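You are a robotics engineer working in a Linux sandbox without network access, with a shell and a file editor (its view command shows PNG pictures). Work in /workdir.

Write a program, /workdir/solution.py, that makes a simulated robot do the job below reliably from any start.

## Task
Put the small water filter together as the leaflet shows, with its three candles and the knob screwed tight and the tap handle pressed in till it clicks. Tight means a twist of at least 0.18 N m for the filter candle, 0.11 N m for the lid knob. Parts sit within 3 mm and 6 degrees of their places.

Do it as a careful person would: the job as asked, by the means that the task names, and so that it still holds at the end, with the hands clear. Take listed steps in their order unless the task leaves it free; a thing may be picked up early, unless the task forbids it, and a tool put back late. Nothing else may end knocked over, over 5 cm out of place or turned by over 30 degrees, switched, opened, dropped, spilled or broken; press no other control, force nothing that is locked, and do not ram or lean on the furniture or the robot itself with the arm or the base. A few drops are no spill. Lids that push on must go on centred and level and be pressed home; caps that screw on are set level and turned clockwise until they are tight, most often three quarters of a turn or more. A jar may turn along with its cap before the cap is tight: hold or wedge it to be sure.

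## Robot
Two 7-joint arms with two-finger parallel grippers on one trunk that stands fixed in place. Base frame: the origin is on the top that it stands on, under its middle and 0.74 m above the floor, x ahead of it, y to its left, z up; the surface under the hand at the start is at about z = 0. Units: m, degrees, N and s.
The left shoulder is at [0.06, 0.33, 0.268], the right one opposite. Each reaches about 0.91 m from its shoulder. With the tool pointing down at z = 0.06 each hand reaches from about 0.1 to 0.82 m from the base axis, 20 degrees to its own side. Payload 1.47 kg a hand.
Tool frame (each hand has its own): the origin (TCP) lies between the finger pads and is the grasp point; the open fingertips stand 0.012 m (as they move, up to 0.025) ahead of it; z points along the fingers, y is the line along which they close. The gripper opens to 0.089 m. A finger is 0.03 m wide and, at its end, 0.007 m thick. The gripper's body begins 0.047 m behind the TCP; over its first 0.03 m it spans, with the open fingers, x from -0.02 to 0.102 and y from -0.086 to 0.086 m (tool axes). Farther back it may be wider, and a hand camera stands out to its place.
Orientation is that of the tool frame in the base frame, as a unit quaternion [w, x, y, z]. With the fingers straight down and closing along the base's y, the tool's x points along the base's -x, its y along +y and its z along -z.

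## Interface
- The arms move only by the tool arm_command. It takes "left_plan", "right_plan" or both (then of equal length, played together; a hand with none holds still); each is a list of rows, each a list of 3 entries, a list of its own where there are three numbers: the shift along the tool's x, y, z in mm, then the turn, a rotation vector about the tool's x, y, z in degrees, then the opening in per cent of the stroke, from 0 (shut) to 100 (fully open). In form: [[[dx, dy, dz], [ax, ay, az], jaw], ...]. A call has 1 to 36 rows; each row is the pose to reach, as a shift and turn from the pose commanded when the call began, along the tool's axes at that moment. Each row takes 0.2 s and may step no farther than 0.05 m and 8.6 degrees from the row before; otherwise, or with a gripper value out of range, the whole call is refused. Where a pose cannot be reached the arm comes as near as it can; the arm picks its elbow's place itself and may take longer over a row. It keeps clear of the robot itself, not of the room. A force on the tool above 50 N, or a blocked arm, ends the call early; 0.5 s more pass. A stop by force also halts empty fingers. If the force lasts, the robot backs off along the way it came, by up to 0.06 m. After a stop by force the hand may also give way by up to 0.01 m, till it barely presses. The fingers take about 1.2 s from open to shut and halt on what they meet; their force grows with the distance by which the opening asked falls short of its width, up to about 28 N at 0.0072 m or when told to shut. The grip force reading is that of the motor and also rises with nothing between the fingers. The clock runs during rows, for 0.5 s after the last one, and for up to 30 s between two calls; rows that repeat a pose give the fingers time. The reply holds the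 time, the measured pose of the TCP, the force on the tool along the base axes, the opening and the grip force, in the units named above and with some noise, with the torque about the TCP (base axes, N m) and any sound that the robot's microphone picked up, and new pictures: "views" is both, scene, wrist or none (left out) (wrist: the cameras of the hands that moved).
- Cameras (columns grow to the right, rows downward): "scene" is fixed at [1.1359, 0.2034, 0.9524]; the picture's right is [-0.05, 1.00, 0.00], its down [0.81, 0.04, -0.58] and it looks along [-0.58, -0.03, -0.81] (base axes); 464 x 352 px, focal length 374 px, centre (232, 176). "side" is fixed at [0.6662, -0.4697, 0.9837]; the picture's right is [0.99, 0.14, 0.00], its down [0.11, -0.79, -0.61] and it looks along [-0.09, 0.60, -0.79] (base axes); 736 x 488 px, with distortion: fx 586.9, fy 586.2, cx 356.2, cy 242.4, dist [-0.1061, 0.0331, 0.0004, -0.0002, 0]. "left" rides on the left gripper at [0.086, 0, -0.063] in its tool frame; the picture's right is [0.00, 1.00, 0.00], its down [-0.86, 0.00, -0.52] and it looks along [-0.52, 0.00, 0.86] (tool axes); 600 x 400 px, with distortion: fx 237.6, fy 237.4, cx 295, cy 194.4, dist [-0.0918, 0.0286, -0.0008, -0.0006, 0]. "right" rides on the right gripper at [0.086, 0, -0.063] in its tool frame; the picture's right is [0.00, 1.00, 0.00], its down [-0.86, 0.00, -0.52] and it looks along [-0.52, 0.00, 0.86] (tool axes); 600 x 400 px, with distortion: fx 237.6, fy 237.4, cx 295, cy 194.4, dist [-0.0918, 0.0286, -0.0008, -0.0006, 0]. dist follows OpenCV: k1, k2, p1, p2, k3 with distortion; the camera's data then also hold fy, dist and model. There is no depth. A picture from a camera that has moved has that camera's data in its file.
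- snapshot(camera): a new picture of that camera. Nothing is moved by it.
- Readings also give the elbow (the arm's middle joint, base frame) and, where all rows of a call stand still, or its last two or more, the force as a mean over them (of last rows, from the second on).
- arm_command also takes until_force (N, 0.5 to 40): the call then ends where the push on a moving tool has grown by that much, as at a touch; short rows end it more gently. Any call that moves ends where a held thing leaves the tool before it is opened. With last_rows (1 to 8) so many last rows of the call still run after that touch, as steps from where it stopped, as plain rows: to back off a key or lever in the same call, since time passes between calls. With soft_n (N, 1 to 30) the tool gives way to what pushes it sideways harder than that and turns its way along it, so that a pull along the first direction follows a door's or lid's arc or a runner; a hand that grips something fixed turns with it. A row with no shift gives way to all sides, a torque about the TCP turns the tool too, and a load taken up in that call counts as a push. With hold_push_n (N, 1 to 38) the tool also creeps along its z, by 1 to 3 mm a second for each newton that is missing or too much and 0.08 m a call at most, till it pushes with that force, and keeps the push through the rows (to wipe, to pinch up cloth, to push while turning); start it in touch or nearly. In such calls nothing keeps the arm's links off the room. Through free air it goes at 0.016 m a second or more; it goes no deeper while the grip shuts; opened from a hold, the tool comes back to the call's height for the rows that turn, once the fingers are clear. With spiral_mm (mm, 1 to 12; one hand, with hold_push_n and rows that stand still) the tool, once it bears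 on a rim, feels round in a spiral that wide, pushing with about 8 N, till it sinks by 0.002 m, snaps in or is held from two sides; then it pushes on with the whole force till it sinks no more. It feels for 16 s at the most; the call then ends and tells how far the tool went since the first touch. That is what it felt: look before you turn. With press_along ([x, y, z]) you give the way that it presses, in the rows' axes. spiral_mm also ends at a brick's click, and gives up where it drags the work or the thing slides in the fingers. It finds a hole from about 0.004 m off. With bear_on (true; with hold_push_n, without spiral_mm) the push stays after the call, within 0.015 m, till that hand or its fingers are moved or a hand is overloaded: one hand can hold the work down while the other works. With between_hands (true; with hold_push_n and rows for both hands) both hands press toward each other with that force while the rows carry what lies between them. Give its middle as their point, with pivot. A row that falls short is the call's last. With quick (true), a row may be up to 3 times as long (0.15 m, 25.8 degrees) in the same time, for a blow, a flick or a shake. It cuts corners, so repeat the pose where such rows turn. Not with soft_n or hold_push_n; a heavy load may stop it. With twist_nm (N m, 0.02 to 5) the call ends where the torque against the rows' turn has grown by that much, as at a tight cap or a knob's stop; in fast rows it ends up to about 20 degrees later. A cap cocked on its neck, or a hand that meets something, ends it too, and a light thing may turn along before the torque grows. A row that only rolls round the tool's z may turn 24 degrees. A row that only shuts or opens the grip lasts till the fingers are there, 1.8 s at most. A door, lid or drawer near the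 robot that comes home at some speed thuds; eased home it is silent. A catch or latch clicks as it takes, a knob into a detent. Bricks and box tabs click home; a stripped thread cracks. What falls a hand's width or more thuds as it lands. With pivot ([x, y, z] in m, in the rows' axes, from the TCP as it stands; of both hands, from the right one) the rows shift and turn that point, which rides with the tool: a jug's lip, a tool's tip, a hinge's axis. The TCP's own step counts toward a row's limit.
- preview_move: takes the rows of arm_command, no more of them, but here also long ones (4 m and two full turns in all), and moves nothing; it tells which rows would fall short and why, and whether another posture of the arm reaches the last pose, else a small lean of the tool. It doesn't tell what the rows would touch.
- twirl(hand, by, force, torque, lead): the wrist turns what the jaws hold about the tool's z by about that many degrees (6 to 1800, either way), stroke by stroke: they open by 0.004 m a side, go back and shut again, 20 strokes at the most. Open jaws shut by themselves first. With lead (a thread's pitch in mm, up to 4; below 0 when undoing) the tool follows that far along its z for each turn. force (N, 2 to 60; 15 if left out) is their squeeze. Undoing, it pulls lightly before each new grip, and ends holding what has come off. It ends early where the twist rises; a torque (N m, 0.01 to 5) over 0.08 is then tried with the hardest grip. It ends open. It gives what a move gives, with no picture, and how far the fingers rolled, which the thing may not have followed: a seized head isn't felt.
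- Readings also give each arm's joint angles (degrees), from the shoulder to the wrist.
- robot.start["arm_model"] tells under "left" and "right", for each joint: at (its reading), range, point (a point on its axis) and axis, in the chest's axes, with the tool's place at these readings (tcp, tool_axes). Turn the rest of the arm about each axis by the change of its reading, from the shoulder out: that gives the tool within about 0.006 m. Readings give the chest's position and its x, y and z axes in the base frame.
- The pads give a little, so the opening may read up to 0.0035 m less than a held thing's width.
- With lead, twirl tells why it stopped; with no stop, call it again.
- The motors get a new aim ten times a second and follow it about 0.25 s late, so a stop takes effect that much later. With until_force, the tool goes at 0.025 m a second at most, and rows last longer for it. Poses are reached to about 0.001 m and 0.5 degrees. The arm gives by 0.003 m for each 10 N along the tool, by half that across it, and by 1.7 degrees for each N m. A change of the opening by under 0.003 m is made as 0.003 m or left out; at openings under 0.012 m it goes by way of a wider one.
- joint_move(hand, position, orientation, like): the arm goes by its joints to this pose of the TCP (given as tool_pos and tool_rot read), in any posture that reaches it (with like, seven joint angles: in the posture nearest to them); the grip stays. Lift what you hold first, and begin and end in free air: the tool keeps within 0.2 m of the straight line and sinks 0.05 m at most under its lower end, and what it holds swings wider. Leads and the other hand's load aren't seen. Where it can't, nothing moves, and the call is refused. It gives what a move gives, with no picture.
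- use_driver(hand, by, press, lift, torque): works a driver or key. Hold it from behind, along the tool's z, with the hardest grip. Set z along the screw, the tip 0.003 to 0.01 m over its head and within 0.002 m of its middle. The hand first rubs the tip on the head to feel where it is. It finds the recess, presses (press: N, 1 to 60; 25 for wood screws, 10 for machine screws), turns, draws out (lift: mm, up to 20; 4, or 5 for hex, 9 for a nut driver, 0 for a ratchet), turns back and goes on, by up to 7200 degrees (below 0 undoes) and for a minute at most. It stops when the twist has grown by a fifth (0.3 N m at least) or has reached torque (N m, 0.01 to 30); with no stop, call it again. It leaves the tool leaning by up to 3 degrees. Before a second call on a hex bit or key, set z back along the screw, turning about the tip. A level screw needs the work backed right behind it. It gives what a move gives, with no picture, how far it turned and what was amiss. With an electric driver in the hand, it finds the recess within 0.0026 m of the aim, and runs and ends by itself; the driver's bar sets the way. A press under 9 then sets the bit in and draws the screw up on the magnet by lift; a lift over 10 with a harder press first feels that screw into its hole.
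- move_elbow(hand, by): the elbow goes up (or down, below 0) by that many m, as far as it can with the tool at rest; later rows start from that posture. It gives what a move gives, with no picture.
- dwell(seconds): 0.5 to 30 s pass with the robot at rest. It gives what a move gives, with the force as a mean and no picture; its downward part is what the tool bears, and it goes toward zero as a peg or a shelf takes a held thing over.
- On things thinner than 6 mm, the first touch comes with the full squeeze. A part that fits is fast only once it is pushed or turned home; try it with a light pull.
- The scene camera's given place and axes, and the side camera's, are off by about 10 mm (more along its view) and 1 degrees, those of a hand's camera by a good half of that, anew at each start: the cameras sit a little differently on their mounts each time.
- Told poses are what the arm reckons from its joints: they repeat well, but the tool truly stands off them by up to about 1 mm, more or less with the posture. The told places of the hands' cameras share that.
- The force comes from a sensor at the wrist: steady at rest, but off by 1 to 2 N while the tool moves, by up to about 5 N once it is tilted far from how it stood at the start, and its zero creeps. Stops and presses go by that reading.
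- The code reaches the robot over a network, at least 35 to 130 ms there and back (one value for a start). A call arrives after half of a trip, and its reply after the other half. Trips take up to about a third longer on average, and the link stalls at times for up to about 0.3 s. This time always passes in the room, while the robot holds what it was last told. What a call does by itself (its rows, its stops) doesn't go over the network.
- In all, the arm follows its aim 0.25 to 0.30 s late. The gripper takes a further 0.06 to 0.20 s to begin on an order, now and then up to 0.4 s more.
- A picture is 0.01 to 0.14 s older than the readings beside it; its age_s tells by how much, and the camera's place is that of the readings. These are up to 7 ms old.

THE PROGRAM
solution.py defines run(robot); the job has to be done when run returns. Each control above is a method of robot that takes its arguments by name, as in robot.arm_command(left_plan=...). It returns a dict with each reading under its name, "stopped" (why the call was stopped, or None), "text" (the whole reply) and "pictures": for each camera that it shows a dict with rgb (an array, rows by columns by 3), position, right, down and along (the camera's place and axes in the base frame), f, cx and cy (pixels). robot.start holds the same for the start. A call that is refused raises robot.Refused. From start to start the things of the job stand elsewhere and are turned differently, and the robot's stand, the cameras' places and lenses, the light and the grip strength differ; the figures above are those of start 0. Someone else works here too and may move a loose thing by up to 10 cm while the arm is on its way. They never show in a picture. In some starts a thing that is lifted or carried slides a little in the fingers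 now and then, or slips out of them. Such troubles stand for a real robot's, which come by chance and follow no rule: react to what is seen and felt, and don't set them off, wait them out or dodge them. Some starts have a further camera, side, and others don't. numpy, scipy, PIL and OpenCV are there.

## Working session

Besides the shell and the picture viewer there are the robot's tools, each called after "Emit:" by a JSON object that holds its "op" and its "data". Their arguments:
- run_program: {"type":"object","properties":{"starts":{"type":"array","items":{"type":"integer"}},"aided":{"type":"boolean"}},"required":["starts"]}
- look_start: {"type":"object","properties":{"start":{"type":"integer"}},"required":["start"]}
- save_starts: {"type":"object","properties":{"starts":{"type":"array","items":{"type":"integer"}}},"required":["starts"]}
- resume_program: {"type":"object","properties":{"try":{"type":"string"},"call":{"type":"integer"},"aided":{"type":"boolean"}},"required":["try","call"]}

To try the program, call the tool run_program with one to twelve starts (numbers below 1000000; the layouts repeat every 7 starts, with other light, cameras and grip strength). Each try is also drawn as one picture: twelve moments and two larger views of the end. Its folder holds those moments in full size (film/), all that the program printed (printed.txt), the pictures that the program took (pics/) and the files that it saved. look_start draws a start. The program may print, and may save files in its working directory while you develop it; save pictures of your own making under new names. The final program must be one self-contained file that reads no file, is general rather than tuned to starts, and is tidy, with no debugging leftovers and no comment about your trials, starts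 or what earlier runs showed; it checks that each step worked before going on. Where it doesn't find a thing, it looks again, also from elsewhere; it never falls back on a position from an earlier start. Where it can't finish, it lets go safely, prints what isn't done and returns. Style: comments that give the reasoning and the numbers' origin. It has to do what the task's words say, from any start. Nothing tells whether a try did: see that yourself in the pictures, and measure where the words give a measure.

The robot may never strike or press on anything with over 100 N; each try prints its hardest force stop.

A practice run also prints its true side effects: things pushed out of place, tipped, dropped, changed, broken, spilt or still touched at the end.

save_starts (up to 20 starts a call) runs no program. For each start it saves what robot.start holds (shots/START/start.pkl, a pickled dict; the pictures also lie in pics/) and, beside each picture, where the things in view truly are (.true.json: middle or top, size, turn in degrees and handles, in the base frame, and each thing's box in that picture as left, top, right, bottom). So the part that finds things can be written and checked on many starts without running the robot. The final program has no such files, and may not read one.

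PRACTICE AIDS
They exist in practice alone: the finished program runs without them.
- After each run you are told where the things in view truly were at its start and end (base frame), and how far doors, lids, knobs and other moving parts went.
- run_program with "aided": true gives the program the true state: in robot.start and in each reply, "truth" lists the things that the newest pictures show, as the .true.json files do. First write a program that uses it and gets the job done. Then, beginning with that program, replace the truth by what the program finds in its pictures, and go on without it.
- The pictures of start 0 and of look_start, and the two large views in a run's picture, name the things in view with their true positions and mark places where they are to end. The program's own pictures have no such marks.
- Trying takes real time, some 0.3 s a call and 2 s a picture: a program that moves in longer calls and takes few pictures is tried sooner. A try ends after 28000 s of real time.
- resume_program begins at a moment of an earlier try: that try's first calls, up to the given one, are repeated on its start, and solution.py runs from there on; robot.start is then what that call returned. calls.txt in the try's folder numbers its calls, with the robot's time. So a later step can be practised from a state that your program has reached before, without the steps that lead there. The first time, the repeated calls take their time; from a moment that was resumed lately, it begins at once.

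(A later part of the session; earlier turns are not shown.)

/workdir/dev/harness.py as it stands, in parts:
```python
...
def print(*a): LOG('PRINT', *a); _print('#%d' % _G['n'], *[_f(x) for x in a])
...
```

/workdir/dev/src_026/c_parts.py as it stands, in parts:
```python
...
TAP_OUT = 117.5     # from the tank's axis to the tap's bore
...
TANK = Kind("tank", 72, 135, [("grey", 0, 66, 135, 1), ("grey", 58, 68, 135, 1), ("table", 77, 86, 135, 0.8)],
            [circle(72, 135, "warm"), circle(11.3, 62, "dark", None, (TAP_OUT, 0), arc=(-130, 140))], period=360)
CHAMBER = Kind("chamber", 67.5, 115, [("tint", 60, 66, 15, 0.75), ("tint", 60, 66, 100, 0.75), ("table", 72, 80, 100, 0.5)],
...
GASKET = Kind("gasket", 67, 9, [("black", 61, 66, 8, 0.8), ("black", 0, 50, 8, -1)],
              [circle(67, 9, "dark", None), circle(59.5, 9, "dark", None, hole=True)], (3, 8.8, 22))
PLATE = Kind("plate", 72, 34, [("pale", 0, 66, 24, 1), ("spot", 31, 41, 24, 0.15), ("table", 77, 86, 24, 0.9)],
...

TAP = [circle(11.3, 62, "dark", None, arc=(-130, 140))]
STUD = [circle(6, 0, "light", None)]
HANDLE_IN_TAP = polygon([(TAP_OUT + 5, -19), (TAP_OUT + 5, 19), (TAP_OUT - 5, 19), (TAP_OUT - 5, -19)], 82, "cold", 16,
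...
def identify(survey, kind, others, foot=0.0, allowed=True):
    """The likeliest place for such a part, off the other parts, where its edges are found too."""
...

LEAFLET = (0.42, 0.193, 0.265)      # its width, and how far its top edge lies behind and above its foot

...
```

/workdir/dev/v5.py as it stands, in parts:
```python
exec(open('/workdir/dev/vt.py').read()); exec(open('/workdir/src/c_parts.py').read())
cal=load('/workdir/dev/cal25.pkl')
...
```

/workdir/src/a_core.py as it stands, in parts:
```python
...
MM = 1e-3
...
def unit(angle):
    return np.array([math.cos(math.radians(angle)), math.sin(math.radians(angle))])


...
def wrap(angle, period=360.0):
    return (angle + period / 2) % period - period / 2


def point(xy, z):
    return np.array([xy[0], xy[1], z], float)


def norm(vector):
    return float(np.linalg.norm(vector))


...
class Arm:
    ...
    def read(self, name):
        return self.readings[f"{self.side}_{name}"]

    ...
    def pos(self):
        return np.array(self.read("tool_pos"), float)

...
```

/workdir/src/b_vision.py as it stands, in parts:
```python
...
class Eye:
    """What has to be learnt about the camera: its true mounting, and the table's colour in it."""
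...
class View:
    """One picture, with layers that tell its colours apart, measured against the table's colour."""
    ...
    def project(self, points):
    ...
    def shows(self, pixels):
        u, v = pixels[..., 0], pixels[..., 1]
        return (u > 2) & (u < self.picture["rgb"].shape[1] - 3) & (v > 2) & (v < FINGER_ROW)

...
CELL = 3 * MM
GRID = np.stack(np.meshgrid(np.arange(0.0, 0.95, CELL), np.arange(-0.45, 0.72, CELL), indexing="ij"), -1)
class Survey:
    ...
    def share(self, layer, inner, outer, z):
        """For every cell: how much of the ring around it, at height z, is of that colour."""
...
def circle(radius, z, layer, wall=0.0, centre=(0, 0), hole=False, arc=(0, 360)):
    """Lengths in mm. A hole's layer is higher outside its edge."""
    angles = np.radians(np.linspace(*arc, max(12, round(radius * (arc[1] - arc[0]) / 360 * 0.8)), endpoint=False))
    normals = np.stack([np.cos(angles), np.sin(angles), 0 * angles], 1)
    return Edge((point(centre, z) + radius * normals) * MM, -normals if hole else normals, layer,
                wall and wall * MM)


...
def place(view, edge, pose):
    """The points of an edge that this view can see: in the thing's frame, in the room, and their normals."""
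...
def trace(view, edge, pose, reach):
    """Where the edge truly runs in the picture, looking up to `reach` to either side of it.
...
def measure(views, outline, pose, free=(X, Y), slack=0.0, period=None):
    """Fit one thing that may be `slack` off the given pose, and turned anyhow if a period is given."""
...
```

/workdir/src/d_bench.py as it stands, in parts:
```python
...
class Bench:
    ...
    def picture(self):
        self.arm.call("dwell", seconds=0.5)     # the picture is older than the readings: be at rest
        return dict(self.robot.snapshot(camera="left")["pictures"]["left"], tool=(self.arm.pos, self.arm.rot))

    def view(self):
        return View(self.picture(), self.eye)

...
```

Emit:
{"op": "run_program", "data": {"starts": [1,3,4,5], "aided": true}}

```text
start 1: the program ran to its end; ended at 374 s after 235 calls; force stops 0; side effects: none; picture: runs/027_start1/film.png
truly, at the start (base frame, m): small filter tank middle [0.424, 0.05, 0.068], turned 65.0 degrees; mineral cartridge middle [0.633, 0.467, 0.049], turned 148.0 degrees; candle plate middle [0.619, 0.286, 0.017], turned 135.0 degrees; candle seal middle [0.648, -0.002, 0.004], turned 18.0 degrees; candle seal middle [0.584, 0.133, 0.004], turned -44.0 degrees; candle seal middle [0.604, 0.065, 0.004], turned 164.0 degrees; large gasket middle [0.137, 0.055, 0.029], turned -43.0 degrees; upper chamber middle [0.296, -0.12, 0.058], turned -11.0 degrees; strainer middle [0.137, 0.055, 0.012], turned -43.0 degrees; small filter lid middle [0.729, 0.157, 0.022], turned -135.0 degrees; tap handle middle [0.508, 0.162, 0.018], turned -30.0 degrees; filter candle middle [0.759, 0.415, 0.043], turned 119.0 degrees; filter candle middle [0.712, 0.356, 0.043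], turned 112.0 degrees; filter candle middle [0.455, 0.23, 0.043], turned -42.0 degrees; lid knob middle [0.562, 0.202, 0.011], turned -45.0 degrees; water filter leaflet middle [0.405, 0.482, 0.133], turned 46.0 degrees
truly, at the end (base frame, m): small filter tank middle [0.424, 0.05, 0.068], turned 65.0 degrees; mineral cartridge middle [0.633, 0.467, 0.049], turned 148.0 degrees; candle plate middle [0.619, 0.286, 0.017], turned 135.0 degrees; candle seal middle [0.648, -0.002, 0.004], turned 18.0 degrees; candle seal middle [0.584, 0.133, 0.004], turned -44.0 degrees; candle seal middle [0.604, 0.065, 0.004], turned 164.0 degrees; large gasket middle [0.137, 0.055, 0.029], turned -43.0 degrees; upper chamber middle [0.296, -0.12, 0.058], turned -11.0 degrees; strainer middle [0.137, 0.055, 0.012], turned -43.0 degrees; small filter lid middle [0.729, 0.157, 0.022], turned -135.0 degrees; tap handle middle [0.508, 0.162, 0.018], turned -30.0 degrees; filter candle middle [0.759, 0.415, 0.043], turned 119.0 degrees; filter candle middle [0.712, 0.356, 0.043], turned 112.0 degrees; filter candle middle [0.455, 0.23, 0.043], turned -42.0 degrees; lid knob middle [0.562, 0.202, 0.011], turned -45.0 degrees; water filter leaflet middle [0.405, 0.482, 0.133], turned 46.0 degrees
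#72 the tap handle: the tank is not seen where it should be
#115 the tap handle: the tank is not seen where it should be
#158 the tap handle: the tank is not seen where it should be
#201 the tap handle: the tank is not seen where it should be
end at 235 374.0 real 381

start 3: the program ran to its end; ended at 1047 s after 730 calls; force stops 0; side effects: none; picture: runs/027_start3/film.png
truly, at the start (base frame, m): small filter tank middle [0.457, 0.075, 0.068], turned 57.0 degrees; mineral cartridge middle [0.64, 0.508, 0.049], turned 141.0 degrees; candle plate middle [0.603, 0.306, 0.017], turned 134.0 degrees; candle seal middle [0.637, 0.03, 0.004], turned 25.0 degrees; candle seal middle [0.616, 0.149, 0.004], turned -45.0 degrees; candle seal middle [0.647, 0.111, 0.004], turned 134.0 degrees; large gasket middle [0.221, 0.029, 0.029], turned -25.0 degrees; upper chamber middle [0.386, -0.156, 0.058], turned -55.0 degrees; strainer middle [0.221, 0.029, 0.012], turned -25.0 degrees; small filter lid middle [0.736, 0.191, 0.022], turned -130.0 degrees; tap handle middle [0.561, 0.195, 0.018], turned -59.0 degrees; filter candle middle [0.57, 0.446, 0.043], turned 156.0 degrees; filter candle middle [0.721, 0.36, 0.043], turned 161.0 degrees; filter candle middle [0.431, 0.273, 0.043], turned -35.0 degrees; lid knob middle [0.508, 0.246, 0.011], turned -55.0 degrees; water filter leaflet middle [0.395, 0.513, 0.133], turned 50.0 degrees
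truly, at the end (base frame, m): small filter tank middle [0.457, 0.075, 0.068], turned 57.0 degrees; mineral cartridge middle [0.434, 0.09, 0.073], turned 88.0 degrees; candle plate middle [0.433, 0.092, 0.144], turned 174.0 degrees; candle seal middle [0.43, 0.055, 0.143], turned -30.0 degrees; candle seal middle [0.404, 0.112, 0.143], turned 99.0 degrees; candle seal middle [0.466, 0.106, 0.143], turned 158.0 degrees; large gasket middle [0.221, 0.029, 0.029], turned -25.0 degrees; upper chamber middle [0.386, -0.156, 0.058], turned -55.0 degrees; strainer middle [0.221, 0.029, 0.012], turned -25.0 degrees; small filter lid middle [0.736, 0.191, 0.022], turned -130.0 degrees; tap handle middle [0.532, 0.027, 0.064], turned -123.0 degrees; filter candle middle [0.429, 0.056, 0.19], turned 133.0 degrees; filter candle middle [0.465, 0.107, 0.19], turned 157.0 degrees; filter candle middle [0.403, 0.113, 0.19], turned -34.0 degrees; lid knob middle [0.508, 0.246, 0.011], turned -55.0 degrees; water filter leaflet middle [0.395, 0.513, 0.133], turned 50.0 degrees
#555 the gasket: the gasket is no longer where it was seen
#602 the gasket: the gasket is no longer where it was seen
#649 the gasket: the gasket is no longer where it was seen
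#696 the gasket: the gasket is no longer where it was seen
end at 730 1046.5 real 1456

start 4: the program ran to its end; ended at 472 s after 349 calls; force stops 0; side effects: none; picture: runs/027_start4/film.png
truly, at the start (base frame, m): small filter tank middle [0.446, 0.065, 0.068], turned 51.0 degrees; mineral cartridge middle [0.584, 0.518, 0.049], turned 130.0 degrees; candle plate middle [0.617, 0.307, 0.017], turned 135.0 degrees; candle seal middle [0.645, -0.01, 0.004], turned 67.0 degrees; candle seal middle [0.575, 0.116, 0.004], turned -38.0 degrees; candle seal middle [0.692, 0.061, 0.004], turned 134.0 degrees; large gasket middle [0.198, -0.004, 0.029], turned -25.0 degrees; upper chamber middle [0.371, -0.105, 0.058], turned -46.0 degrees; strainer middle [0.198, -0.004, 0.012], turned -25.0 degrees; small filter lid middle [0.755, 0.172, 0.022], turned -149.0 degrees; tap handle middle [0.524, 0.165, 0.018], turned -45.0 degrees; filter candle middle [0.719, 0.362, 0.043], turned 139.0 degrees; filter candle middle [0.646, 0.461, 0.043], turned 153.0 degrees; filter candle middle [0.485, 0.245, 0.043], turned -74.0 degrees; lid knob middle [0.562, 0.202, 0.011], turned -45.0 degrees; water filter leaflet middle [0.379, 0.543, 0.133], turned 46.0 degrees
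truly, at the end (base frame, m): small filter tank middle [0.446, 0.065, 0.068], turned 51.0 degrees; mineral cartridge middle [0.424, 0.083, 0.073], turned 71.0 degrees; candle plate middle [0.425, 0.083, 0.144], turned 170.0 degrees; candle seal middle [0.42, 0.046, 0.143], turned -1.0 degrees; candle seal middle [0.398, 0.105, 0.143], turned 116.0 degrees; candle seal middle [0.46, 0.095, 0.143], turned 173.0 degrees; large gasket middle [0.198, -0.004, 0.029], turned -25.0 degrees; upper chamber middle [0.371, -0.105, 0.058], turned -46.0 degrees; strainer middle [0.198, -0.004, 0.012], turned -25.0 degrees; small filter lid middle [0.755, 0.172, 0.022], turned -149.0 degrees; tap handle middle [0.515, 0.009, 0.064], turned -131.0 degrees; filter candle middle [0.719, 0.362, 0.043], turned 139.0 degrees; filter candle middle [0.646, 0.461, 0.043], turned 153.0 degrees; filter candle middle [0.485, 0.245, 0.043], turned -74.0 degrees; lid knob middle [0.562, 0.202, 0.011], turned -45.0 degrees
#311 seal 3: stopped in row 2 (left hand): the held thing left the tool
EXC  ~~~~^^
  File "solution.py", line 1137, in <lambda>
    *[(f"seal {k + 1}", lambda k=k: self.set_seal(k)) for k in range(3)],
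                                    ~~~~~~~~~~~~~^^^
  File "solution.py", line 1014, in set_seal
    self.pick(self.next_part(SEAL))
              ~~~~~~~~~~~~~~^^^^^^
  File "solution.py", line 893, in next_part
    return min((part for part in self.loose if part.kind is kind), key=lambda part: norm(part.xy - self.tank.xy))
ValueError: min() iterable argument is empty

end at 349 471.9 real 539

start 5: the program ran to its end; ended at 1075 s after 724 calls; force stops 0; side effects: none; picture: runs/027_start5/film.png
truly, at the start (base frame, m): small filter tank middle [0.44, 0.051, 0.068], turned 68.0 degrees; mineral cartridge middle [0.644, 0.496, 0.049], turned 159.0 degrees; candle plate middle [0.619, 0.286, 0.017], turned 135.0 degrees; candle seal middle [0.614, 0.008, 0.004], turned 43.0 degrees; candle seal middle [0.598, 0.11, 0.004], turned -32.0 degrees; candle seal middle [0.647, -0.031, 0.004], turned 116.0 degrees; large gasket middle [0.137, 0.069, 0.029], turned -30.0 degrees; upper chamber middle [0.325, -0.125, 0.058], turned -49.0 degrees; strainer middle [0.137, 0.069, 0.012], turned -30.0 degrees; small filter lid middle [0.743, 0.141, 0.022], turned -135.0 degrees; tap handle middle [0.515, 0.169, 0.018], turned -58.0 degrees; filter candle middle [0.738, 0.442, 0.043], turned 130.0 degrees; filter candle middle [0.561, 0.418, 0.043], turned 160.0 degrees; filter candle middle [0.386, 0.255, 0.043], turned -78.0 degrees; lid knob middle [0.562, 0.202, 0.011], turned -45.0 degrees; water filter leaflet middle [0.402, 0.496, 0.133], turned 42.0 degrees
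truly, at the end (base frame, m): small filter tank middle [0.441, 0.051, 0.068], turned 68.0 degrees; mineral cartridge middle [0.415, 0.062, 0.073], turned 117.0 degrees; candle plate middle [0.413, 0.061, 0.144], turned -177.0 degrees; candle seal middle [0.416, 0.025, 0.143], turned 18.0 degrees; candle seal middle [0.381, 0.077, 0.143], turned 175.0 degrees; candle seal middle [0.444, 0.081, 0.143], turned 177.0 degrees; large gasket middle [0.137, 0.069, 0.029], turned -30.0 degrees; upper chamber middle [0.325, -0.125, 0.058], turned -49.0 degrees; strainer middle [0.137, 0.069, 0.012], turned -30.0 degrees; small filter lid middle [0.743, 0.141, 0.022], turned -135.0 degrees; tap handle middle [0.524, 0.017, 0.064], turned -112.0 degrees; filter candle middle [0.444, 0.081, 0.19], turned 112.0 degrees; filter candle middle [0.415, 0.026, 0.19], turned 133.0 degrees; filter candle middle [0.381, 0.078, 0.19], turned -86.0 degrees; lid knob middle [0.562, 0.202, 0.011], turned -45.0 degrees; water filter leaflet middle [0.402, 0.496, 0.133], turned 42.0 degrees
#546 the gasket: the gasket is no longer where it was seen
#594 the gasket: the gasket is no longer where it was seen
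#642 the gasket: the gasket is no longer where it was seen
#690 the gasket: the gasket is no longer where it was seen
end at 724 1074.8 real 1559
```

```bash
cd /workdir; head -8 runs/027_start1/log.txt | cut -c1-200; echo; grep -v -e regrip -e 'check stud' runs/027_start3/log.txt | cut -c1-170 | head -130
```

```text
#0 t0 ===== 0 the first look round
#62 t104 ===== 1 the tap handle
#72 t124 check tank 0.06 [-0.63 -0.7   0.  ] [102.6   0.    0. ]
#72 t124 PRINT the tap handle: the tank is not seen where it should be
#115 t189 check tank 0.12 [-0.68 -0.76  0.  ] [102.8   0.    0. ]
#115 t189 PRINT the tap handle: the tank is not seen where it should be
#158 t259 check tank 0.12 [-0.82 -0.76  0.  ] [103.   0.   0.]
#158 t259 PRINT the tap handle: the tank is not seen where it should be

#0 t0 ===== 0 the first look round
#62 t106 ===== 1 the tap handle
#72 t121 check tank 1 [-0.13  0.02  0.  ] [327.1   0.    0. ]
#77 t127 check tap 1 [ 0.06 -0.46  0.  ] [327.1   0.    0. ]
#82 t134 pick handle 1 [-0.2   0.67] [561.  195.2   0.  121.4   0.    0. ]
#91 t143    TRUTH held handle off [ 0.04 -0.24 -0.  ] tool [-0.09  0.22 -0.  ] tilt 0 yaw -59
#97 t152    TRUTH over handle off [ 0.04 -0.26  0.1 ] tool [ 0.17  0.19 -0.1 ] tilt 0 yaw -123
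#98 t154 touch stopped in row 1 (left hand): UF [-0.04  0.04  0.7 ]
#100 t156 ===== 2 the tap handle's click
#114 t176 press [532.4  26.5 108.1] [-0.3  0.1  4.8] [0.374, 0.1281, 0.1591] [-1.8  1.  16. ] 
#115 t177 press [532.3  26.5 108. ] [-0.5  0.2  9.8] [0.374, 0.1281, 0.1591] [-1.8  0.8 15.8] 
#116 t178 press [532.2  26.6 107.9] [-1.6 -2.1 16.8] [0.374, 0.1281, 0.1591] [-1.8  1.  15.8] 
#117 t180 press [532.2  26.5 107.8] [-3.5 -2.4 22.2] [0.374, 0.1281, 0.1591] [-2.   1.1 15.8] 
#118 t180 press [532.   26.5 107.7] [-2.9 -2.9 27. ] [0.374, 0.1281, 0.1591] [-1.7  0.9 15.5] 
#119 t182 heard snap
#119 t182 press [531.8  25.8 106.6] [-2.3 -1.3 30.1] [0.3743, 0.1279, 0.1595] [-1.1  0.5 15.7] snap
#125 t190 ===== 3 the cartridge
#135 t205 check tank 0.9 [0.03 0.05 0.  ] [326.9   0.    0. ]
#140 t211 pick cartridge 1 [0.2  0.26] [640.5 507.6   0.   -0.5   0.    0. ]
#149 t221    TRUTH held cartridge off [-0.66  0.69  0.5 ] tool [-0.38 -0.87 -0.5 ] tilt 0 yaw 141
#158 t234    TRUTH over cartridge off [-0.17  0.55  0.1 ] tool [-0.45 -0.37 -0.1 ] tilt 0 yaw 88
#159 t236 touch stopped in row 1 (left hand): UF [ 0.49 -0.45  0.7 ]
#161 t238 ===== 4 the candle plate
#171 t251 check tank 0.92 [ 0.   -0.07  0.  ] [326.8   0.    0. ]
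#176 t257 pick plate 0.9828 [ 0.37 -0.32] [602.8 305.2   0.  103.6   0.    0. ]
#185 t267    TRUTH held plate off [-0.48  0.15  0.1 ] tool [-0.51 -0.   -0.09] tilt 0 yaw 134
#192 t276    TRUTH over plate off [-0.23  0.48  0.2 ] tool [ 0.01 -0.53 -0.2 ] tilt 0 yaw 177
#193 t278 touch stopped in row 1 (left hand): UF [0.38 0.23 0.  ]
#204 t292 check plate 1 [ 0.3 -0.4 -1. ] [147.   -0.   -0.2]
#204 t292 ===== 5 seal 1
#209 t301 check plate 1 [0.21 0.17 0.  ] [147.8  -0.   -0.2]
#214 t310 pick seal 1 [0.25 0.12] [616.2 148.3   0.   43.5   0.    0. ]
#223 t320    TRUTH held seal off [-0.04 -0.12  0.1 ] tool [ 0.02  0.12 -0.1 ] tilt 0 yaw -45
#231 t332    TRUTH over seal off [ 0.2  -0.29 -0.5 ] tool [-0.35  0.04  0.5 ] tilt 0 yaw 103
#232 t333 seal [-0.1 -0.5 -1.6]
#240 t342 seal pushed [ 2.8 -1.6  0.3]
#241 t343 ===== 6 seal 2
#246 t352 check plate 0.95 [ 0.04 -0.67  0.  ] [146.7  -0.   -0.2]
#251 t358 pick seal 1 [0.37 0.42] [637.2  29.6   0.   12.9   0.    0. ]
#260 t367    TRUTH held seal off [0.09 0.84 0.  ] tool [-0.47 -0.7   0.  ] tilt 0 yaw 25
#269 t378    TRUTH over seal off [ 0.56 -0.23 -0.2 ] tool [ 0.21 -0.56  0.2 ] tilt 0 yaw -27
#270 t380 seal [ 0.3 -0.1 -2.6]
#278 t389 seal pushed [ 0.76 -0.45  0.31]
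#279 t390 ===== 7 seal 3
#284 t397 check plate 0.95 [ 0.1  -0.43  0.  ] [146.9  -0.   -0.2]
#289 t404 pick seal 1 [0.46 0.15] [646.8 110.2   0.   40.6   0.    0. ]
#298 t414    TRUTH held seal off [0.19 0.09 0.  ] tool [ 0.19 -0.09 -0.  ] tilt 0 yaw 134
#305 t422    TRUTH over seal off [ 0.51 -0.31  0.  ] tool [ 0.32  0.51 -0.  ] tilt 0 yaw 161
#306 t424 seal [ 0.2 -0.3 -2.2]
#314 t433 seal pushed [1.4 0.  0.6]
#315 t434 ===== 8 candle 1
#320 t441 check plate 1 [-0.03  0.35  0.  ] [147.4  -0.   -0.2]
#325 t448 pick candle 1 [0.67 0.04] [431.3 272.8   0.   23.2   0.    0. ]
#334 t459    TRUTH held candle off [-0.23  0.38  0.  ] tool [-0.29 -0.34 -0.  ] tilt 0 yaw -35
#342 t469    TRUTH over candle off [ 0.01 -0.3   0.2 ] tool [ 0.03  0.3  -0.2 ] tilt 0 yaw -28
#343 t471 touch stopped in row 1 (left hand): UF [ 0.06 -0.17  0.3 ]
#345 t474 started [403.2 109.3 224.1] [ 0.8 -0.3  3.4] [0.02 0.08 0.04]
#353 t488 stroke 300.1 None [404.  110.3 249.1] [-0.7  2.7  7. ] [0.04 0.13 0.03]
#360 t500 stroke 540.1 None [403.9 109.9 248.8] [0.3 0.7 8.2] [0.11 0.2  0.03]
#367 t512 stroke 780.1 None [404.3 110.2 247.1] [-0.1  4.7  8.9] [0.02 0.18 0.03]
#374 t524 stroke 1020 None [403.8 109.7 246.2] [-0.4  2.5  7.2] [0.01 0.17 0.04]
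#381 t534 borne [403.6 108.4 246.8] [-1.2  0.2 17.2] [0.05 0.29 0.  ]
#382 t540 stroke 1075 stopped in row 23 (left hand): the torque grew by the amount asked [402.1 108.3 246.6] [-0.3  0.4  0.8] [-0.04  0.09 -0.04]
#384 t542 borne [402.  108.3 246.5] [-1.   0.8 17.1] [ 0.14  0.3  -0.01]
#385 t542 tighten 64.17 [-1.2  0.9 17.2] [0.   0.31 0.11]
#386 t543 tighten 62.26 [-1.3  0.5 17.4] [0.03 0.32 0.18]
#387 t544 tighten 60.16 [-3.1  2.4 17.7] [-0.03  0.23  0.24]
#388 t545 tighten 58.57 [-1.5 -0.3 16.6] [0.01 0.23 0.32]
#390 t547 ===== 9 candle 2
#395 t554 check plate 0.86 [-2.2  0.7  0. ] [146.7  -0.   -0.2]
#400 t560 pick candle 1 [0.3 1.5] [570.6 445.6   0.  -24.6   0.    0. ]
#409 t571    TRUTH held candle off [-0.63  0.87 -0.  ] tool [-0.47 -0.97  0.  ] tilt 0 yaw 156
#417 t582    TRUTH over candle off [-0.42  0.28  0.3 ] tool [-0.45 -0.22 -0.3 ] tilt 0 yaw 138
#418 t584 touch stopped in row 1 (left hand): UF [ 0.08 -0.19  0.1 ]
#420 t588 started [429.6  54.6 223.8] [-1.4  0.7  4.3] [0.03 0.08 0.02]
#428 t600 stroke 300.2 None [430.3  54.5 250. ] [0.8 0.3 6.4] [0.1  0.17 0.04]
#435 t612 stroke 540.2 None [430.6  54.4 248.1] [3.7 1.1 6.1] [0.05 0.21 0.02]
#442 t625 stroke 780 None [430.8  54.2 248. ] [ 1.1 -0.4  7.9] [0.17 0.2  0.03]
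#449 t636 stroke 1020 None [430.2  54.4 246.2] [ 1.3 -0.6  7. ] [0.1  0.21 0.  ]
#456 t646 borne [429.7  54.  246.1] [-2.3 -0.1 17.2] [0.06 0.35 0.01]
#457 t652 stroke 1079 stopped in row 25 (left hand): the torque grew by the amount asked [429.3  54.7 245.6] [-0.4  0.2  0.5] [-0.01 -0.03  0.07]
#459 t654 borne [429.3  54.7 245.6] [-3.   3.  19.4] [0.22 0.42 0.02]
#460 t654 tighten 48.42 [-3.7  3.4 19.3] [0.09 0.34 0.16]
#461 t655 tighten 46.52 [-3.7  3.  19.3] [0.11 0.27 0.2 ]
#462 t656 tighten 44.67 [-1.5  1.1 18.6] [0.03 0.31 0.35]
#464 t659 ===== 10 candle 3
#469 t664 check plate 0.74 [0.24 0.52 0.  ] [144.9  -0.   -0.2]
#474 t670 pick candle 1 [ 1.  -0.3] [720.7 359.7   0.  -19.    0.    0. ]
#483 t681    TRUTH held candle off [ 0.28  0.16 -0.  ] tool [ 0.28 -0.16 -0.  ] tilt 0 yaw 161
#492 t691    TRUTH over candle off [-0.17 -0.53 -0.4 ] tool [-0.18  0.53  0.4 ] tilt 1 yaw 162
#493 t693 touch stopped in row 1 (left hand): UF [0.54 0.13 0.1 ]
#495 t697 started [465.2 106.7 223.5] [ 1.9 -1.6  3. ] [0.01 0.08 0.02]
#503 t709 stroke 300.1 None [465.4 106.6 249.7] [-0.2  0.5  7.8] [0.07 0.22 0.02]
#510 t721 stroke 540 None [465.8 106.3 248.3] [0.7 0.5 7.8] [0.04 0.2  0.04]
#517 t733 stroke 779.9 None [465.5 106.4 247.4] [ 0.  -0.2  6.3] [0.11 0.17 0.03]
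#524 t745 stroke 1020 None [465.3 106.3 246.1] [-0.4  0.8  8.2] [0.14 0.15 0.02]
#531 t754 borne [465.7 106.4 246.4] [-1.9  1.7 17.2] [0.16 0.36 0.03]
#532 t761 stroke 1078 stopped in row 24 (left hand): the torque grew by the amount asked [465.3 106.9 246.1] [-1.   0.9  1.1] [0.02 0.04 0.02]
#534 t763 borne [464.9 106.7 246. ] [-1.9  0.9 17.9] [0.14 0.3  0.01]
#535 t764 tighten 12.4 [-2.5  0.8 17.8] [0.16 0.14 0.16]
#536 t765 tighten 10.67 [-2.5  0.9 17.9] [0.14 0.16 0.22]
#537 t766 tighten 8.6 [-2.6  0.6 18.1] [0.24 0.07 0.24]
#538 t767 tighten 7.218 [-2.4  0.5 17.5] [0.09 0.12 0.42]
#540 t769 ===== 11 the gasket
#550 t783 check plate 0.76 [0.45 0.67 0.  ] [144.9  -0.   -0.2]
#555 t790 pick gasket 0 [-0.58 -0.3 ] [221.6  29.3  24.   27.6   0.    0. ]
#555 t790 PRINT the gasket: the gasket is no longer where it was seen
#597 t854 check plate 0.8 [0.19 0.03 0.  ] [144.9  -0.   -0.2]
#602 t861 pick gasket 0 [ 0.08 -0.73] [221.4  29.2  24.   12.    0.    0. ]
#602 t861 PRINT the gasket: the gasket is no longer where it was seen
#644 t923 check plate 0.78 [-0.04  0.09  0.  ] [144.9  -0.   -0.2]
#649 t930 pick gasket 0 [-0.22 -0.14] [221.3  29.3  24.    5.2   0.    0. ]
#649 t930 PRINT the gasket: the gasket is no longer where it was seen
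#691 t992 check plate 0.8 [-0.19  0.02  0.  ] [144.9  -0.   -0.2]
#696 t999 pick gasket 0 [ 0.26 -0.18] [221.5  29.2  24.   14.5   0.    0. ]
#696 t999 PRINT the gasket: the gasket is no longer where it was seen
```

```bash
cd /workdir; grep -E 'TRUTH|touch|pushed|seal|PRINT|check plate|pick' runs/027_start4/log.txt | cut -c1-150; echo;  grep -E 'TRUTH|touch|pushed|seal|PRINT|check plate|pick' runs/027_start5/log.txt | cut -c1-150
```

```text
#82 t131 pick handle 1 [-0.82 -1.  ] [523.2 164.7   0.  135.7   0.    0. ]
#91 t140    TRUTH held handle off [0.81 0.26 0.  ] tool [0.75 0.4  0.01] tilt 0 yaw -45
#99 t151    TRUTH over handle off [ 0.8  -0.17  0.3 ] tool [ 0.73 -0.37 -0.31] tilt 0 yaw -129
#100 t153 touch stopped in row 1 (left hand): UF [-0.27 -0.62  0.3 ]
#140 t206 pick cartridge 1 [-0.15  0.07] [583.9 518.1   0.   33.5   0.    0. ]
#148 t215    TRUTH held cartridge off [ 0.25 -0.46  0.5 ] tool [ 0.08  0.52 -0.5 ] tilt 0 yaw 130
#155 t225    TRUTH over cartridge off [ 0.5 -1.1 -0.3] tool [1.1 0.6 0.3] tilt 0 yaw 71
#156 t227 touch stopped in row 1 (left hand): UF [ 0.17 -0.47  0.2 ]
#173 t248 pick plate 1 [ 0.18 -0.49] [616.2 307.2   0.  104.9   0.    0. ]
#182 t256    TRUTH held plate off [ 0.7  -0.38  0.  ] tool [ 0.78  0.18 -0.  ] tilt 0 yaw 135
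#190 t266    TRUTH over plate off [-0.89 -0.33 -0.2 ] tool [-0.95  0.    0.2 ] tilt 0 yaw 171
#191 t268 touch stopped in row 1 (left hand): UF [ 0.03 -0.14  0.1 ]
#202 t281 check plate 0.92 [ 0.16 -0.05 -0.66] [140.4   0.2   0.2]
#202 t281 ===== 5 seal 1
#207 t290 check plate 0.97 [ 0.24 -0.07  0.  ] [140.9   0.2   0.2]
#212 t298 pick seal 1 [-0.11  0.3 ] [574.9 116.9   0.    5.    0.    0. ]
#221 t308    TRUTH held seal off [ 0.99 -0.09 -0.  ] tool [ 0.82 -0.56 -0.  ] tilt 0 yaw -39
#227 t318    TRUTH over seal off [-0.36 -0.47 -0.  ] tool [-0.25 -0.53  0.  ] tilt 0 yaw 117
#228 t319 seal [ 0.8 -0.1 -2.9]
#236 t329 seal pushed [ 0.08 -0.42 -0.49]
#237 t330 ===== 6 seal 2
#242 t338 check plate 0.97 [ 0.56 -0.6   0.  ] [139.7   0.2   0.2]
#247 t344 pick seal 1 [-0.29 -0.2 ] [644.5  -9.9   0.  -14.6   0.    0. ]
#255 t353    TRUTH held seal off [ 0.4 -1.2 -0. ] tool [ 0.97  0.88 -0.  ] tilt 0 yaw 67
#264 t363    TRUTH over seal off [-0.3 -1.1  0.1] tool [ 1.1  0.1 -0.1] tilt 0 yaw -2
#265 t364 seal [-0.2 -0.4 -2. ]
#273 t374 seal pushed [ 0.6  -0.12 -0.39]
#274 t375 ===== 7 seal 3
#279 t382 check plate 0.98 [ 0.21 -0.31  0.  ] [140.4   0.2   0.2]
#284 t388 pick seal 1 [-0.34  0.  ] [691.5  61.1   0.  -45.    0.    0. ]
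#293 t397    TRUTH held seal off [ 0.43 -0.18 -0.  ] tool [0.46 0.02 0.09] tilt 0 yaw 134
#301 t407    TRUTH over seal off [ 0.58 -0.86  0.21] tool [ 0.3  1.  -0.2] tilt 0 yaw 174
#302 t409 seal [ 0.4 -0.3 -1.6]
#310 t418 seal pushed [ 0.72  0.61 -0.49]
#311 t419 PRINT seal 3: stopped in row 2 (left hand): the held thing left the tool
#349 t472 check plate 0.97 [-0.1   0.01  0.  ] [140.2   0.2   0.2]
#349 t472 b'Traceback (most recent call last):\n   File "solution.py", line 1233, in run\n     try: _run(_Proxy(robot))\n          ~~~~^^^^^^^^^^^^^^^

#80 t135 pick handle 1 [-0.09 -0.5 ] [514.9 169.    0.  122.2   0.    0. ]
#89 t145    TRUTH held handle off [-0.09  0.28  0.  ] tool [ 0.07 -0.28 -0.  ] tilt 0 yaw -58
#97 t156    TRUTH over handle off [0.28 0.17 0.  ] tool [ 0.19 -0.26 -0.  ] tilt 1 yaw -112
#98 t159 touch stopped in row 1 (left hand): UF [ 0.32 -0.28  0.2 ]
#138 t215 pick cartridge 1 [-0.65  0.45] [644.2 496.    0.   17.6   0.    0. ]
#145 t223    TRUTH held cartridge off [-0.21  0.4   0.5 ] tool [-0.06 -0.45 -0.5 ] tilt 0 yaw 159
#154 t237    TRUTH over cartridge off [-0.46  0.47  0.1 ] tool [-0.61 -0.26 -0.1 ] tilt 0 yaw 118
#155 t239 touch stopped in row 1 (left hand): UF [ 0.41 -0.29  0.2 ]
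#172 t261 pick plate 1 [-0.09 -0.6 ] [619.  286.2   0.  105.1   0.    0. ]
#181 t270    TRUTH held plate off [-1.1 -0.5 -0. ] tool [-0.96  0.77 -0.01] tilt 0 yaw 135
#189 t282    TRUTH over plate off [-0.02 -0.04  0.09] tool [-0.04  0.02 -0.1 ] tilt 0 yaw -172
#190 t284 touch stopped in row 1 (left hand): UF [ 1.1 -0.2  0.2]
#201 t298 check plate 0.77 [-0.11 -0.29  0.32] [157.9  -0.1  -0.4]
#201 t298 ===== 5 seal 1
#206 t303 check plate 0.95 [-0.25  0.19  0.  ] [158.5  -0.1  -0.4]
#211 t312 pick seal 1 [-0.15  0.53] [598.  110.3   0.   13.8   0.    0. ]
#218 t319    TRUTH held seal off [ 0.12 -0.19 -0.  ] tool [0.21 0.06 0.  ] tilt 0 yaw -32
#226 t331    TRUTH over seal off [-0.8  -0.18  0.3 ] tool [ 0.76 -0.3  -0.3 ] tilt 0 yaw 180
#227 t332 seal [ 0.1  0.1 -2. ]
#235 t342 seal pushed [ 2.2 -2.1  0.3]
#236 t343 ===== 6 seal 2
#241 t350 check plate 0.97 [ 0.49 -0.75  0.  ] [157.9  -0.1  -0.4]
#246 t356 pick seal 1 [0.08 0.22] [614.8   8.1   0.   39.1   0.    0. ]
#255 t366    TRUTH held seal off [ 0.01  0.34 -0.  ] tool [-0.29 -0.18  0.  ] tilt 0 yaw 44
#263 t376    TRUTH over seal off [-0.3  -0.05  0.59] tool [ 0.    0.3  -0.59] tilt 0 yaw 22
#264 t377 seal [ 0.3 -0.6 -1.6]
#272 t387 seal pushed [ 1.1 -0.6  0.4]
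#273 t388 ===== 7 seal 3
#278 t394 check plate 1 [-0.11 -0.11  0.  ] [157.5  -0.1  -0.4]
#283 t401 pick seal 1 [-0.17  0.2 ] [647.4 -31.    0.   16.4   0.    0. ]
#291 t410    TRUTH held seal off [-0.46 -0.03  0.  ] tool [-0.38  0.25 -0.08] tilt 0 yaw 116
#299 t422    TRUTH over seal off [-0.89  0.36  0.5 ] tool [-0.37 -0.83 -0.59] tilt 0 yaw -177
#300 t424 seal [ 0.1 -0.1 -3.1]
#307 t433 seal pushed [ 1.2 -0.4  0.4]
#313 t442 check plate 1 [-0.47  0.33  0.  ] [158.3  -0.1  -0.4]
#318 t450 pick candle 1 [-0.08 -0.22] [386.7 254.9   0.  -18.2   0.    0. ]
#327 t463    TRUTH held candle off [ 0.35  0.39 -0.  ] tool [ 0.28 -0.45 -0.  ] tilt 0 yaw -78
#335 t474    TRUTH over candle off [-0.7   0.39 -0.1 ] tool [-0.75 -0.28  0.1 ] tilt 0 yaw -77
#336 t476 touch stopped in row 1 (left hand): UF [-0.45 -0.25  0.4 ]
#388 t562 check plate 0.86 [-1.6 -0.1  0. ] [156.4  -0.1  -0.4]
#393 t569 pick candle 1 [0.1 1.5] [561.7 418.5   0.  -18.4   0.    0. ]
#402 t580    TRUTH held candle off [-0.79 -0.25  0.  ] tool [-0.82  0.11  0.  ] tilt 0 yaw 160
#408 t589    TRUTH over candle off [-1.2 -0.1  0.2] tool [-1.1  0.4 -0.2] tilt 0 yaw 139
#409 t591 touch stopped in row 1 (left hand): UF [ 0.6  -0.36  0.2 ]
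#460 t677 check plate 0.74 [ 1.3 -0.3  0. ] [154.7  -0.1  -0.4]
#465 t684 pick candle 1 [0.9 2.8] [738.1 442.4   0.    9.9   0.    0. ]
#474 t695    TRUTH held candle off [-0.29  0.57 -0.01] tool [-0.18 -0.62 -0.04] tilt 0 yaw 130
#483 t706    TRUTH over candle off [0.03 0.01 0.62] tool [ 0.16 -0.01 -0.6 ] tilt 1 yaw 117
#484 t708 touch stopped in row 1 (left hand): UF [ 0.42 -0.54 -0.09]
#541 t806 check plate 0.78 [-0.43  0.72  0.  ] [154.7  -0.1  -0.4]
#546 t813 pick gasket 0 [-0.29 -0.87] [138.   68.6  24.   21.    0.    0. ]
#546 t813 PRINT the gasket: the gasket is no longer where it was seen
#589 t876 check plate 0.78 [0.05 0.28 0.  ] [154.7  -0.1  -0.4]
#594 t883 pick gasket 0 [-0.77 -0.7 ] [137.9  68.8  24.   36.4   0.    0. ]
#594 t883 PRINT the gasket: the gasket is no longer where it was seen
#637 t946 check plate 0.79 [-0.17 -0.05  0.  ] [154.7  -0.1  -0.4]
#642 t954 pick gasket 0 [-1.3 -0.5] [137.6  68.8  24.    4.5   0.    0. ]
#642 t954 PRINT the gasket: the gasket is no longer where it was seen
#685 t1017 check plate 0.79 [ 0.02 -0.1   0.  ] [154.7  -0.1  -0.4]
#690 t1024 pick gasket 0 [-1.3 -0.9] [137.7  68.4  24.   10.8   0.    0. ]
#690 t1024 PRINT the gasket: the gasket is no longer where it was seen
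```

```bash
cd /workdir; cat > dev/vt.py <<'E'
import glob,pickle,time,sys,os
exec(''.join(open(f'/workdir/src/{n}.py').read() for n in ('a_core','b_vision','c_parts')))
np.set_printoptions(precision=2,suppress=True,linewidth=200)
def load(f): return pickle.load(open(f,'rb'))
def eye_of(d):
    e=Eye.__new__(Eye); vars(e).update(d['eye']); return e
def getview(run,n,eye=None):
    d=load(glob.glob(f'/workdir/runs/{run}/{n:04d}_*.pkl')[0]); v=View(d['pic'],eye or eye_of(d)); v.d=d; return v
def state_eye(run,k=1): return eye_of(load(f'/workdir/runs/{run}/state{k:02d}.pk'))
def survey_views(run):
    e=state_eye(run); return [View(load(f)['pic'],e) for f in sorted(glob.glob(f'/workdir/runs/{run}/*_00.pkl'))]
def truth(d):
    T={}
    for f in glob.glob(f'/workdir/runs/{d}/*_00.pkl'):
        for t in load(f)['truth'] or []: T[(t['name'],tuple(t['centre']))]=t
    return list(T.values())
def redraw(view,things,P,half,out=400):
    u=view.project(np.array(P,float)); s=out/(2*half); M=np.array([[s,0,out/2-s*u[0]],[0,s,out/2-s*u[1]]])
    im=cv2.warpAffine(view.picture['rgb'][...,::-1],M,(out,out),flags=cv2.INTER_CUBIC); im=np.clip(255*(im/255.)**0.8*1.2,0,255).astype('uint8')
    for outline,pose in things:
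        for e in outline:
            pts,at,g,n=trace(view,e,np.array(pose,float),2*MM)
            for q in at*s+M[:,2]: cv2.circle(im,(int(q[0]*16),int(q[1]*16)),28,(255,0,255),-1,cv2.LINE_AA,4)
            _,w,_=place(view,e,np.array(pose,float))
            for q in view.project(w)*s+M[:,2]: cv2.circle(im,(int(q[0]*16),int(q[1]*16)),16,(0,255,255),-1,cv2.LINE_AA,4)
    return im
def mosaic(ims,cols,f='/workdir/tmp/a.png'):
    ims=list(ims)
    while len(ims)%cols: ims.append(ims[0]*0)
    cv2.imwrite(f,np.vstack([np.hstack(ims[i:i+cols]) for i in range(0,len(ims),cols)]))
E
cat > dev/v7.py <<'E'
exec(open('/workdir/dev/vt.py').read())
ims=[]
for run,n,p in (('027_start3',555,[.2216,.0293,.024,0,0,0]),('027_start5',546,[.138,.0686,.024,0,0,0])):
    v=getview(run,n); ims.append(redraw(v,[(GASKET.outline,p)],[*p[:2],.033],110,600))
vs=survey_views('027_start1')[:10]; xy=np.array([.3975,.0625])
near=sorted((v for v in vs if v.shows(v.project(point(xy,.135)))),key=lambda v:norm(v.pos[:2]-xy))[:4]
for v in near: ims.append(redraw(v,[(TANK.outline,[*xy,0,102.6,0,0]),(TANK.outline,[*xy,0,335,0,0])],[*xy,.1],150,600))
mosaic(ims,3)
E
python3 dev/v7.py
```

```text
(no output)
```

View /workdir/tmp/a.png

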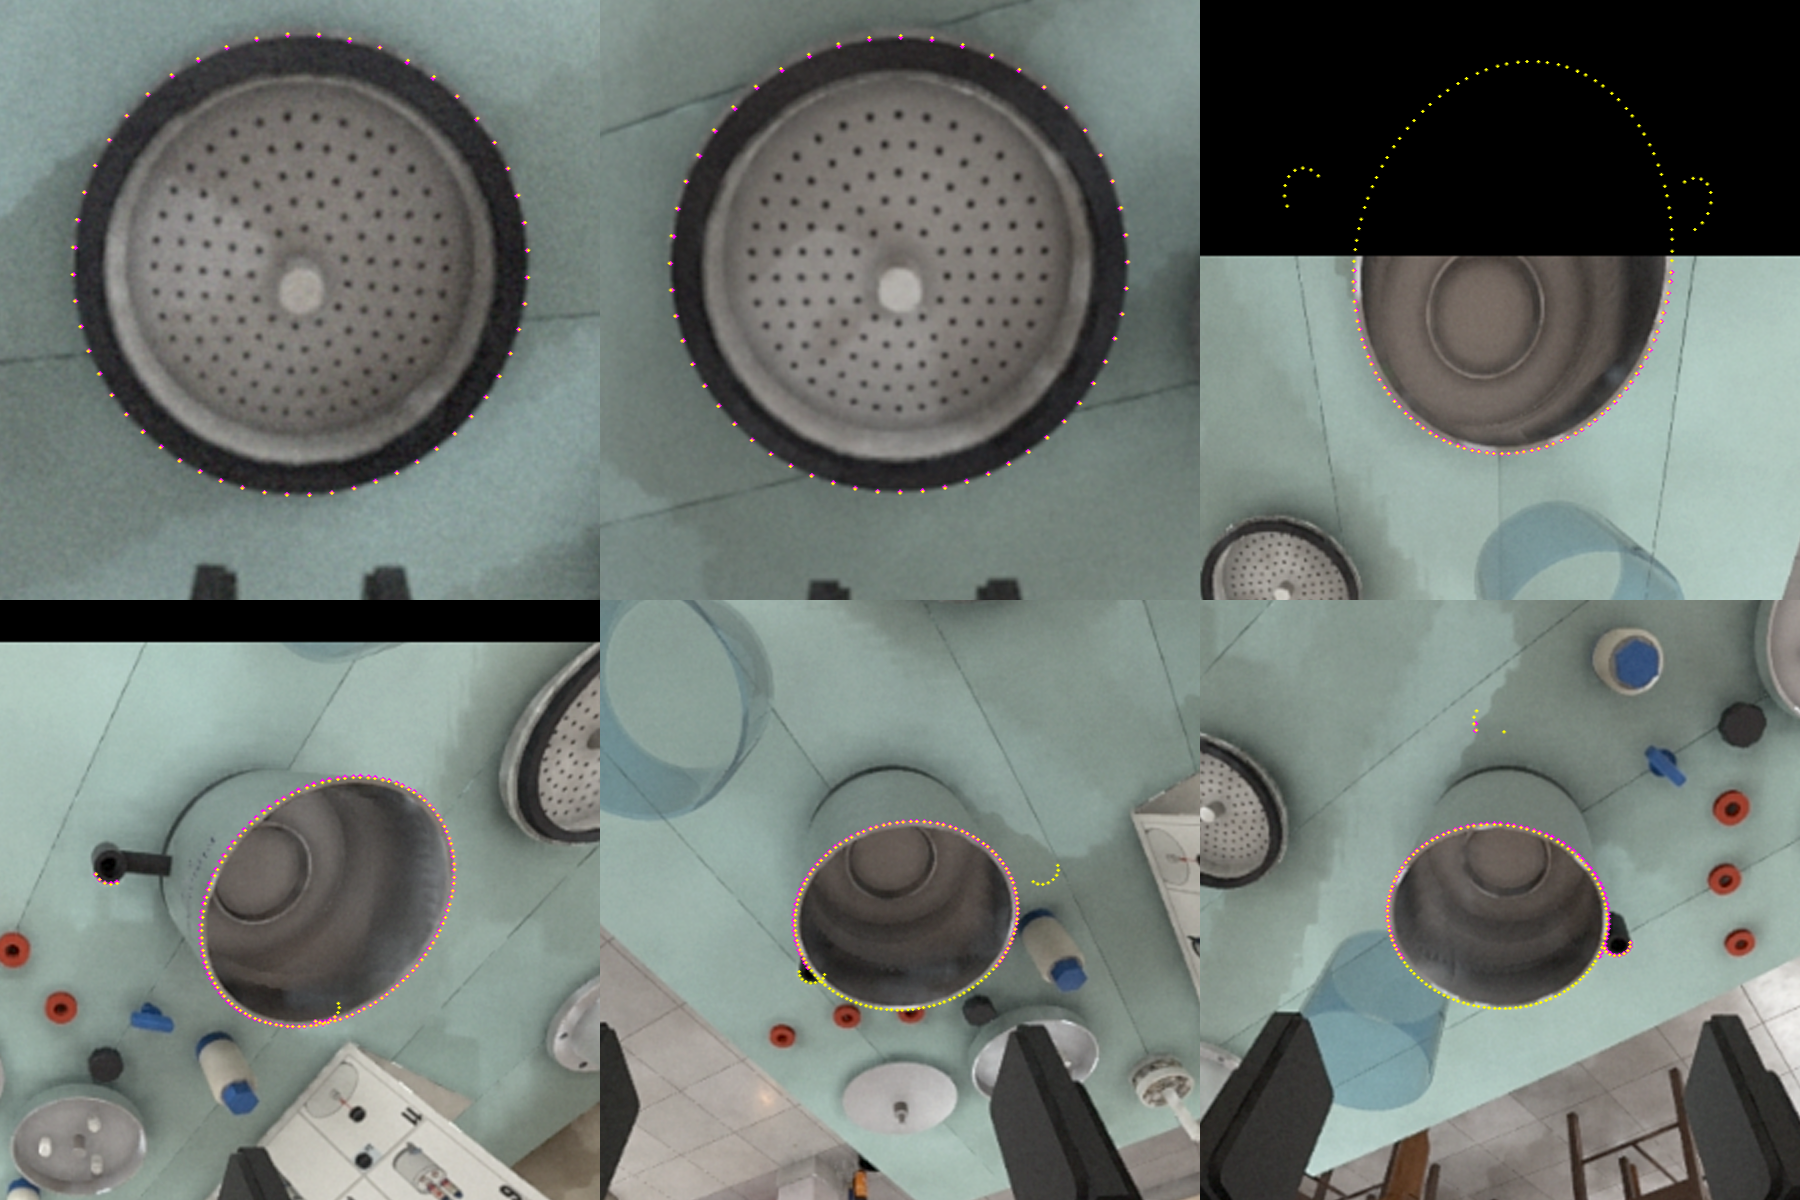

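```bash
cd /workdir; python3 - <<'E'
def sub(f,a,b,n=1):
    s=open(f).read(); assert s.count(a)>=1,(f,a); open(f,'w').write(s.replace(a,b) if n==0 else s.replace(a,b,n))
f='src/c_parts.py'
sub(f,'circle(59.5, 9, "dark", None, hole=True)','circle(59.5, 9, "dark", 9, hole=True)')
sub(f,'''            [circle(72, 135, "warm"), circle(11.3, 62, "dark", None, (TAP_OUT, 0), arc=(-130, 140))], period=360)''','''            [circle(72, 135, "warm")])''')
sub(f,'''TAP = [circle(11.3, 62, "dark", None, arc=(-130, 140))]
STUD = [circle(6, 0, "light", None)]''','''TAP = circle(11.3, 62, "dark", None, (TAP_OUT, 0), arc=(-130, 140))
STUD = circle(6, 0, "light", None)
STEM = circle(7, 97, "light", None)''')
sub(f,'''LEAFLET = (''','''def tap_direction(survey, xy):
    """The tap is the one black thing that stands out from the tank's wall, 40 to 60 mm up."""
    angles = np.arange(0, 360, 2)
    black = 0
    for out, z in ((92, 0.04), (TAP_OUT, 0.05)):
        cells = (xy + out * MM * np.array([unit(angle) for angle in angles]) - GRID[0, 0]) / CELL
        black = black + ndimage.map_coordinates(survey.share("black", 0, 0.007, z), cells.T, order=1)
    return angles[np.argmax(ndimage.gaussian_filter1d(black, 1, mode="wrap"))]


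LEAFLET = (''')
E
cat > dev/v8.py <<'E'
exec(open('/workdir/dev/vt.py').read())
for run in sys.argv[1:]:
    vs=survey_views(run)[:10]; S=Survey(vs); T=[t for t in truth(run) if 'tank' in t['name']][0]
    tank=identify(S,TANK,[]); a=tap_direction(S,tank.xy)
    angles = np.arange(0, 360, 2); b=[]
    for out, z in ((92, 0.04), (TAP_OUT, 0.05)):
        cells = (tank.xy + out * MM * np.array([unit(angle) for angle in angles]) - GRID[0, 0]) / CELL
        b.append(ndimage.map_coordinates(S.share("black", 0, 0.007, z), cells.T, order=1))
    b=np.array(b); far=abs(wrap(angles-a))>15
    print(run,a,(T['yaw']-90)%360,b[:,a//2],b.sum(0)[far].max())
for run,n,p in (('027_start3',555,[.2216,.0293,.024,0,0,0]),('027_start5',546,[.138,.0686,.024,0,0,0])):
    v=getview(run,n); print(measure([v],GASKET.outline,p,(X,Y),6*MM))
E
python3 dev/v8.py 027_start1 027_start3 027_start4 027_start5
```

```text
027_start1 336 335.0 [0.82 0.9 ] 0.51124567
027_start3 326 327.0 [0.77 0.92] 0.39415705
027_start4 320 321.0 [0.76 0.96] 0.41342002
027_start5 338 338.0 [0.84 0.95] 0.487672
(array([0.22, 0.03, 0.02, 0.  , 0.  , 0.  ]), np.float64(0.9791666666666666))
(array([0.14, 0.07, 0.02, 0.  , 0.  , 0.  ]), np.float64(1.0))
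```

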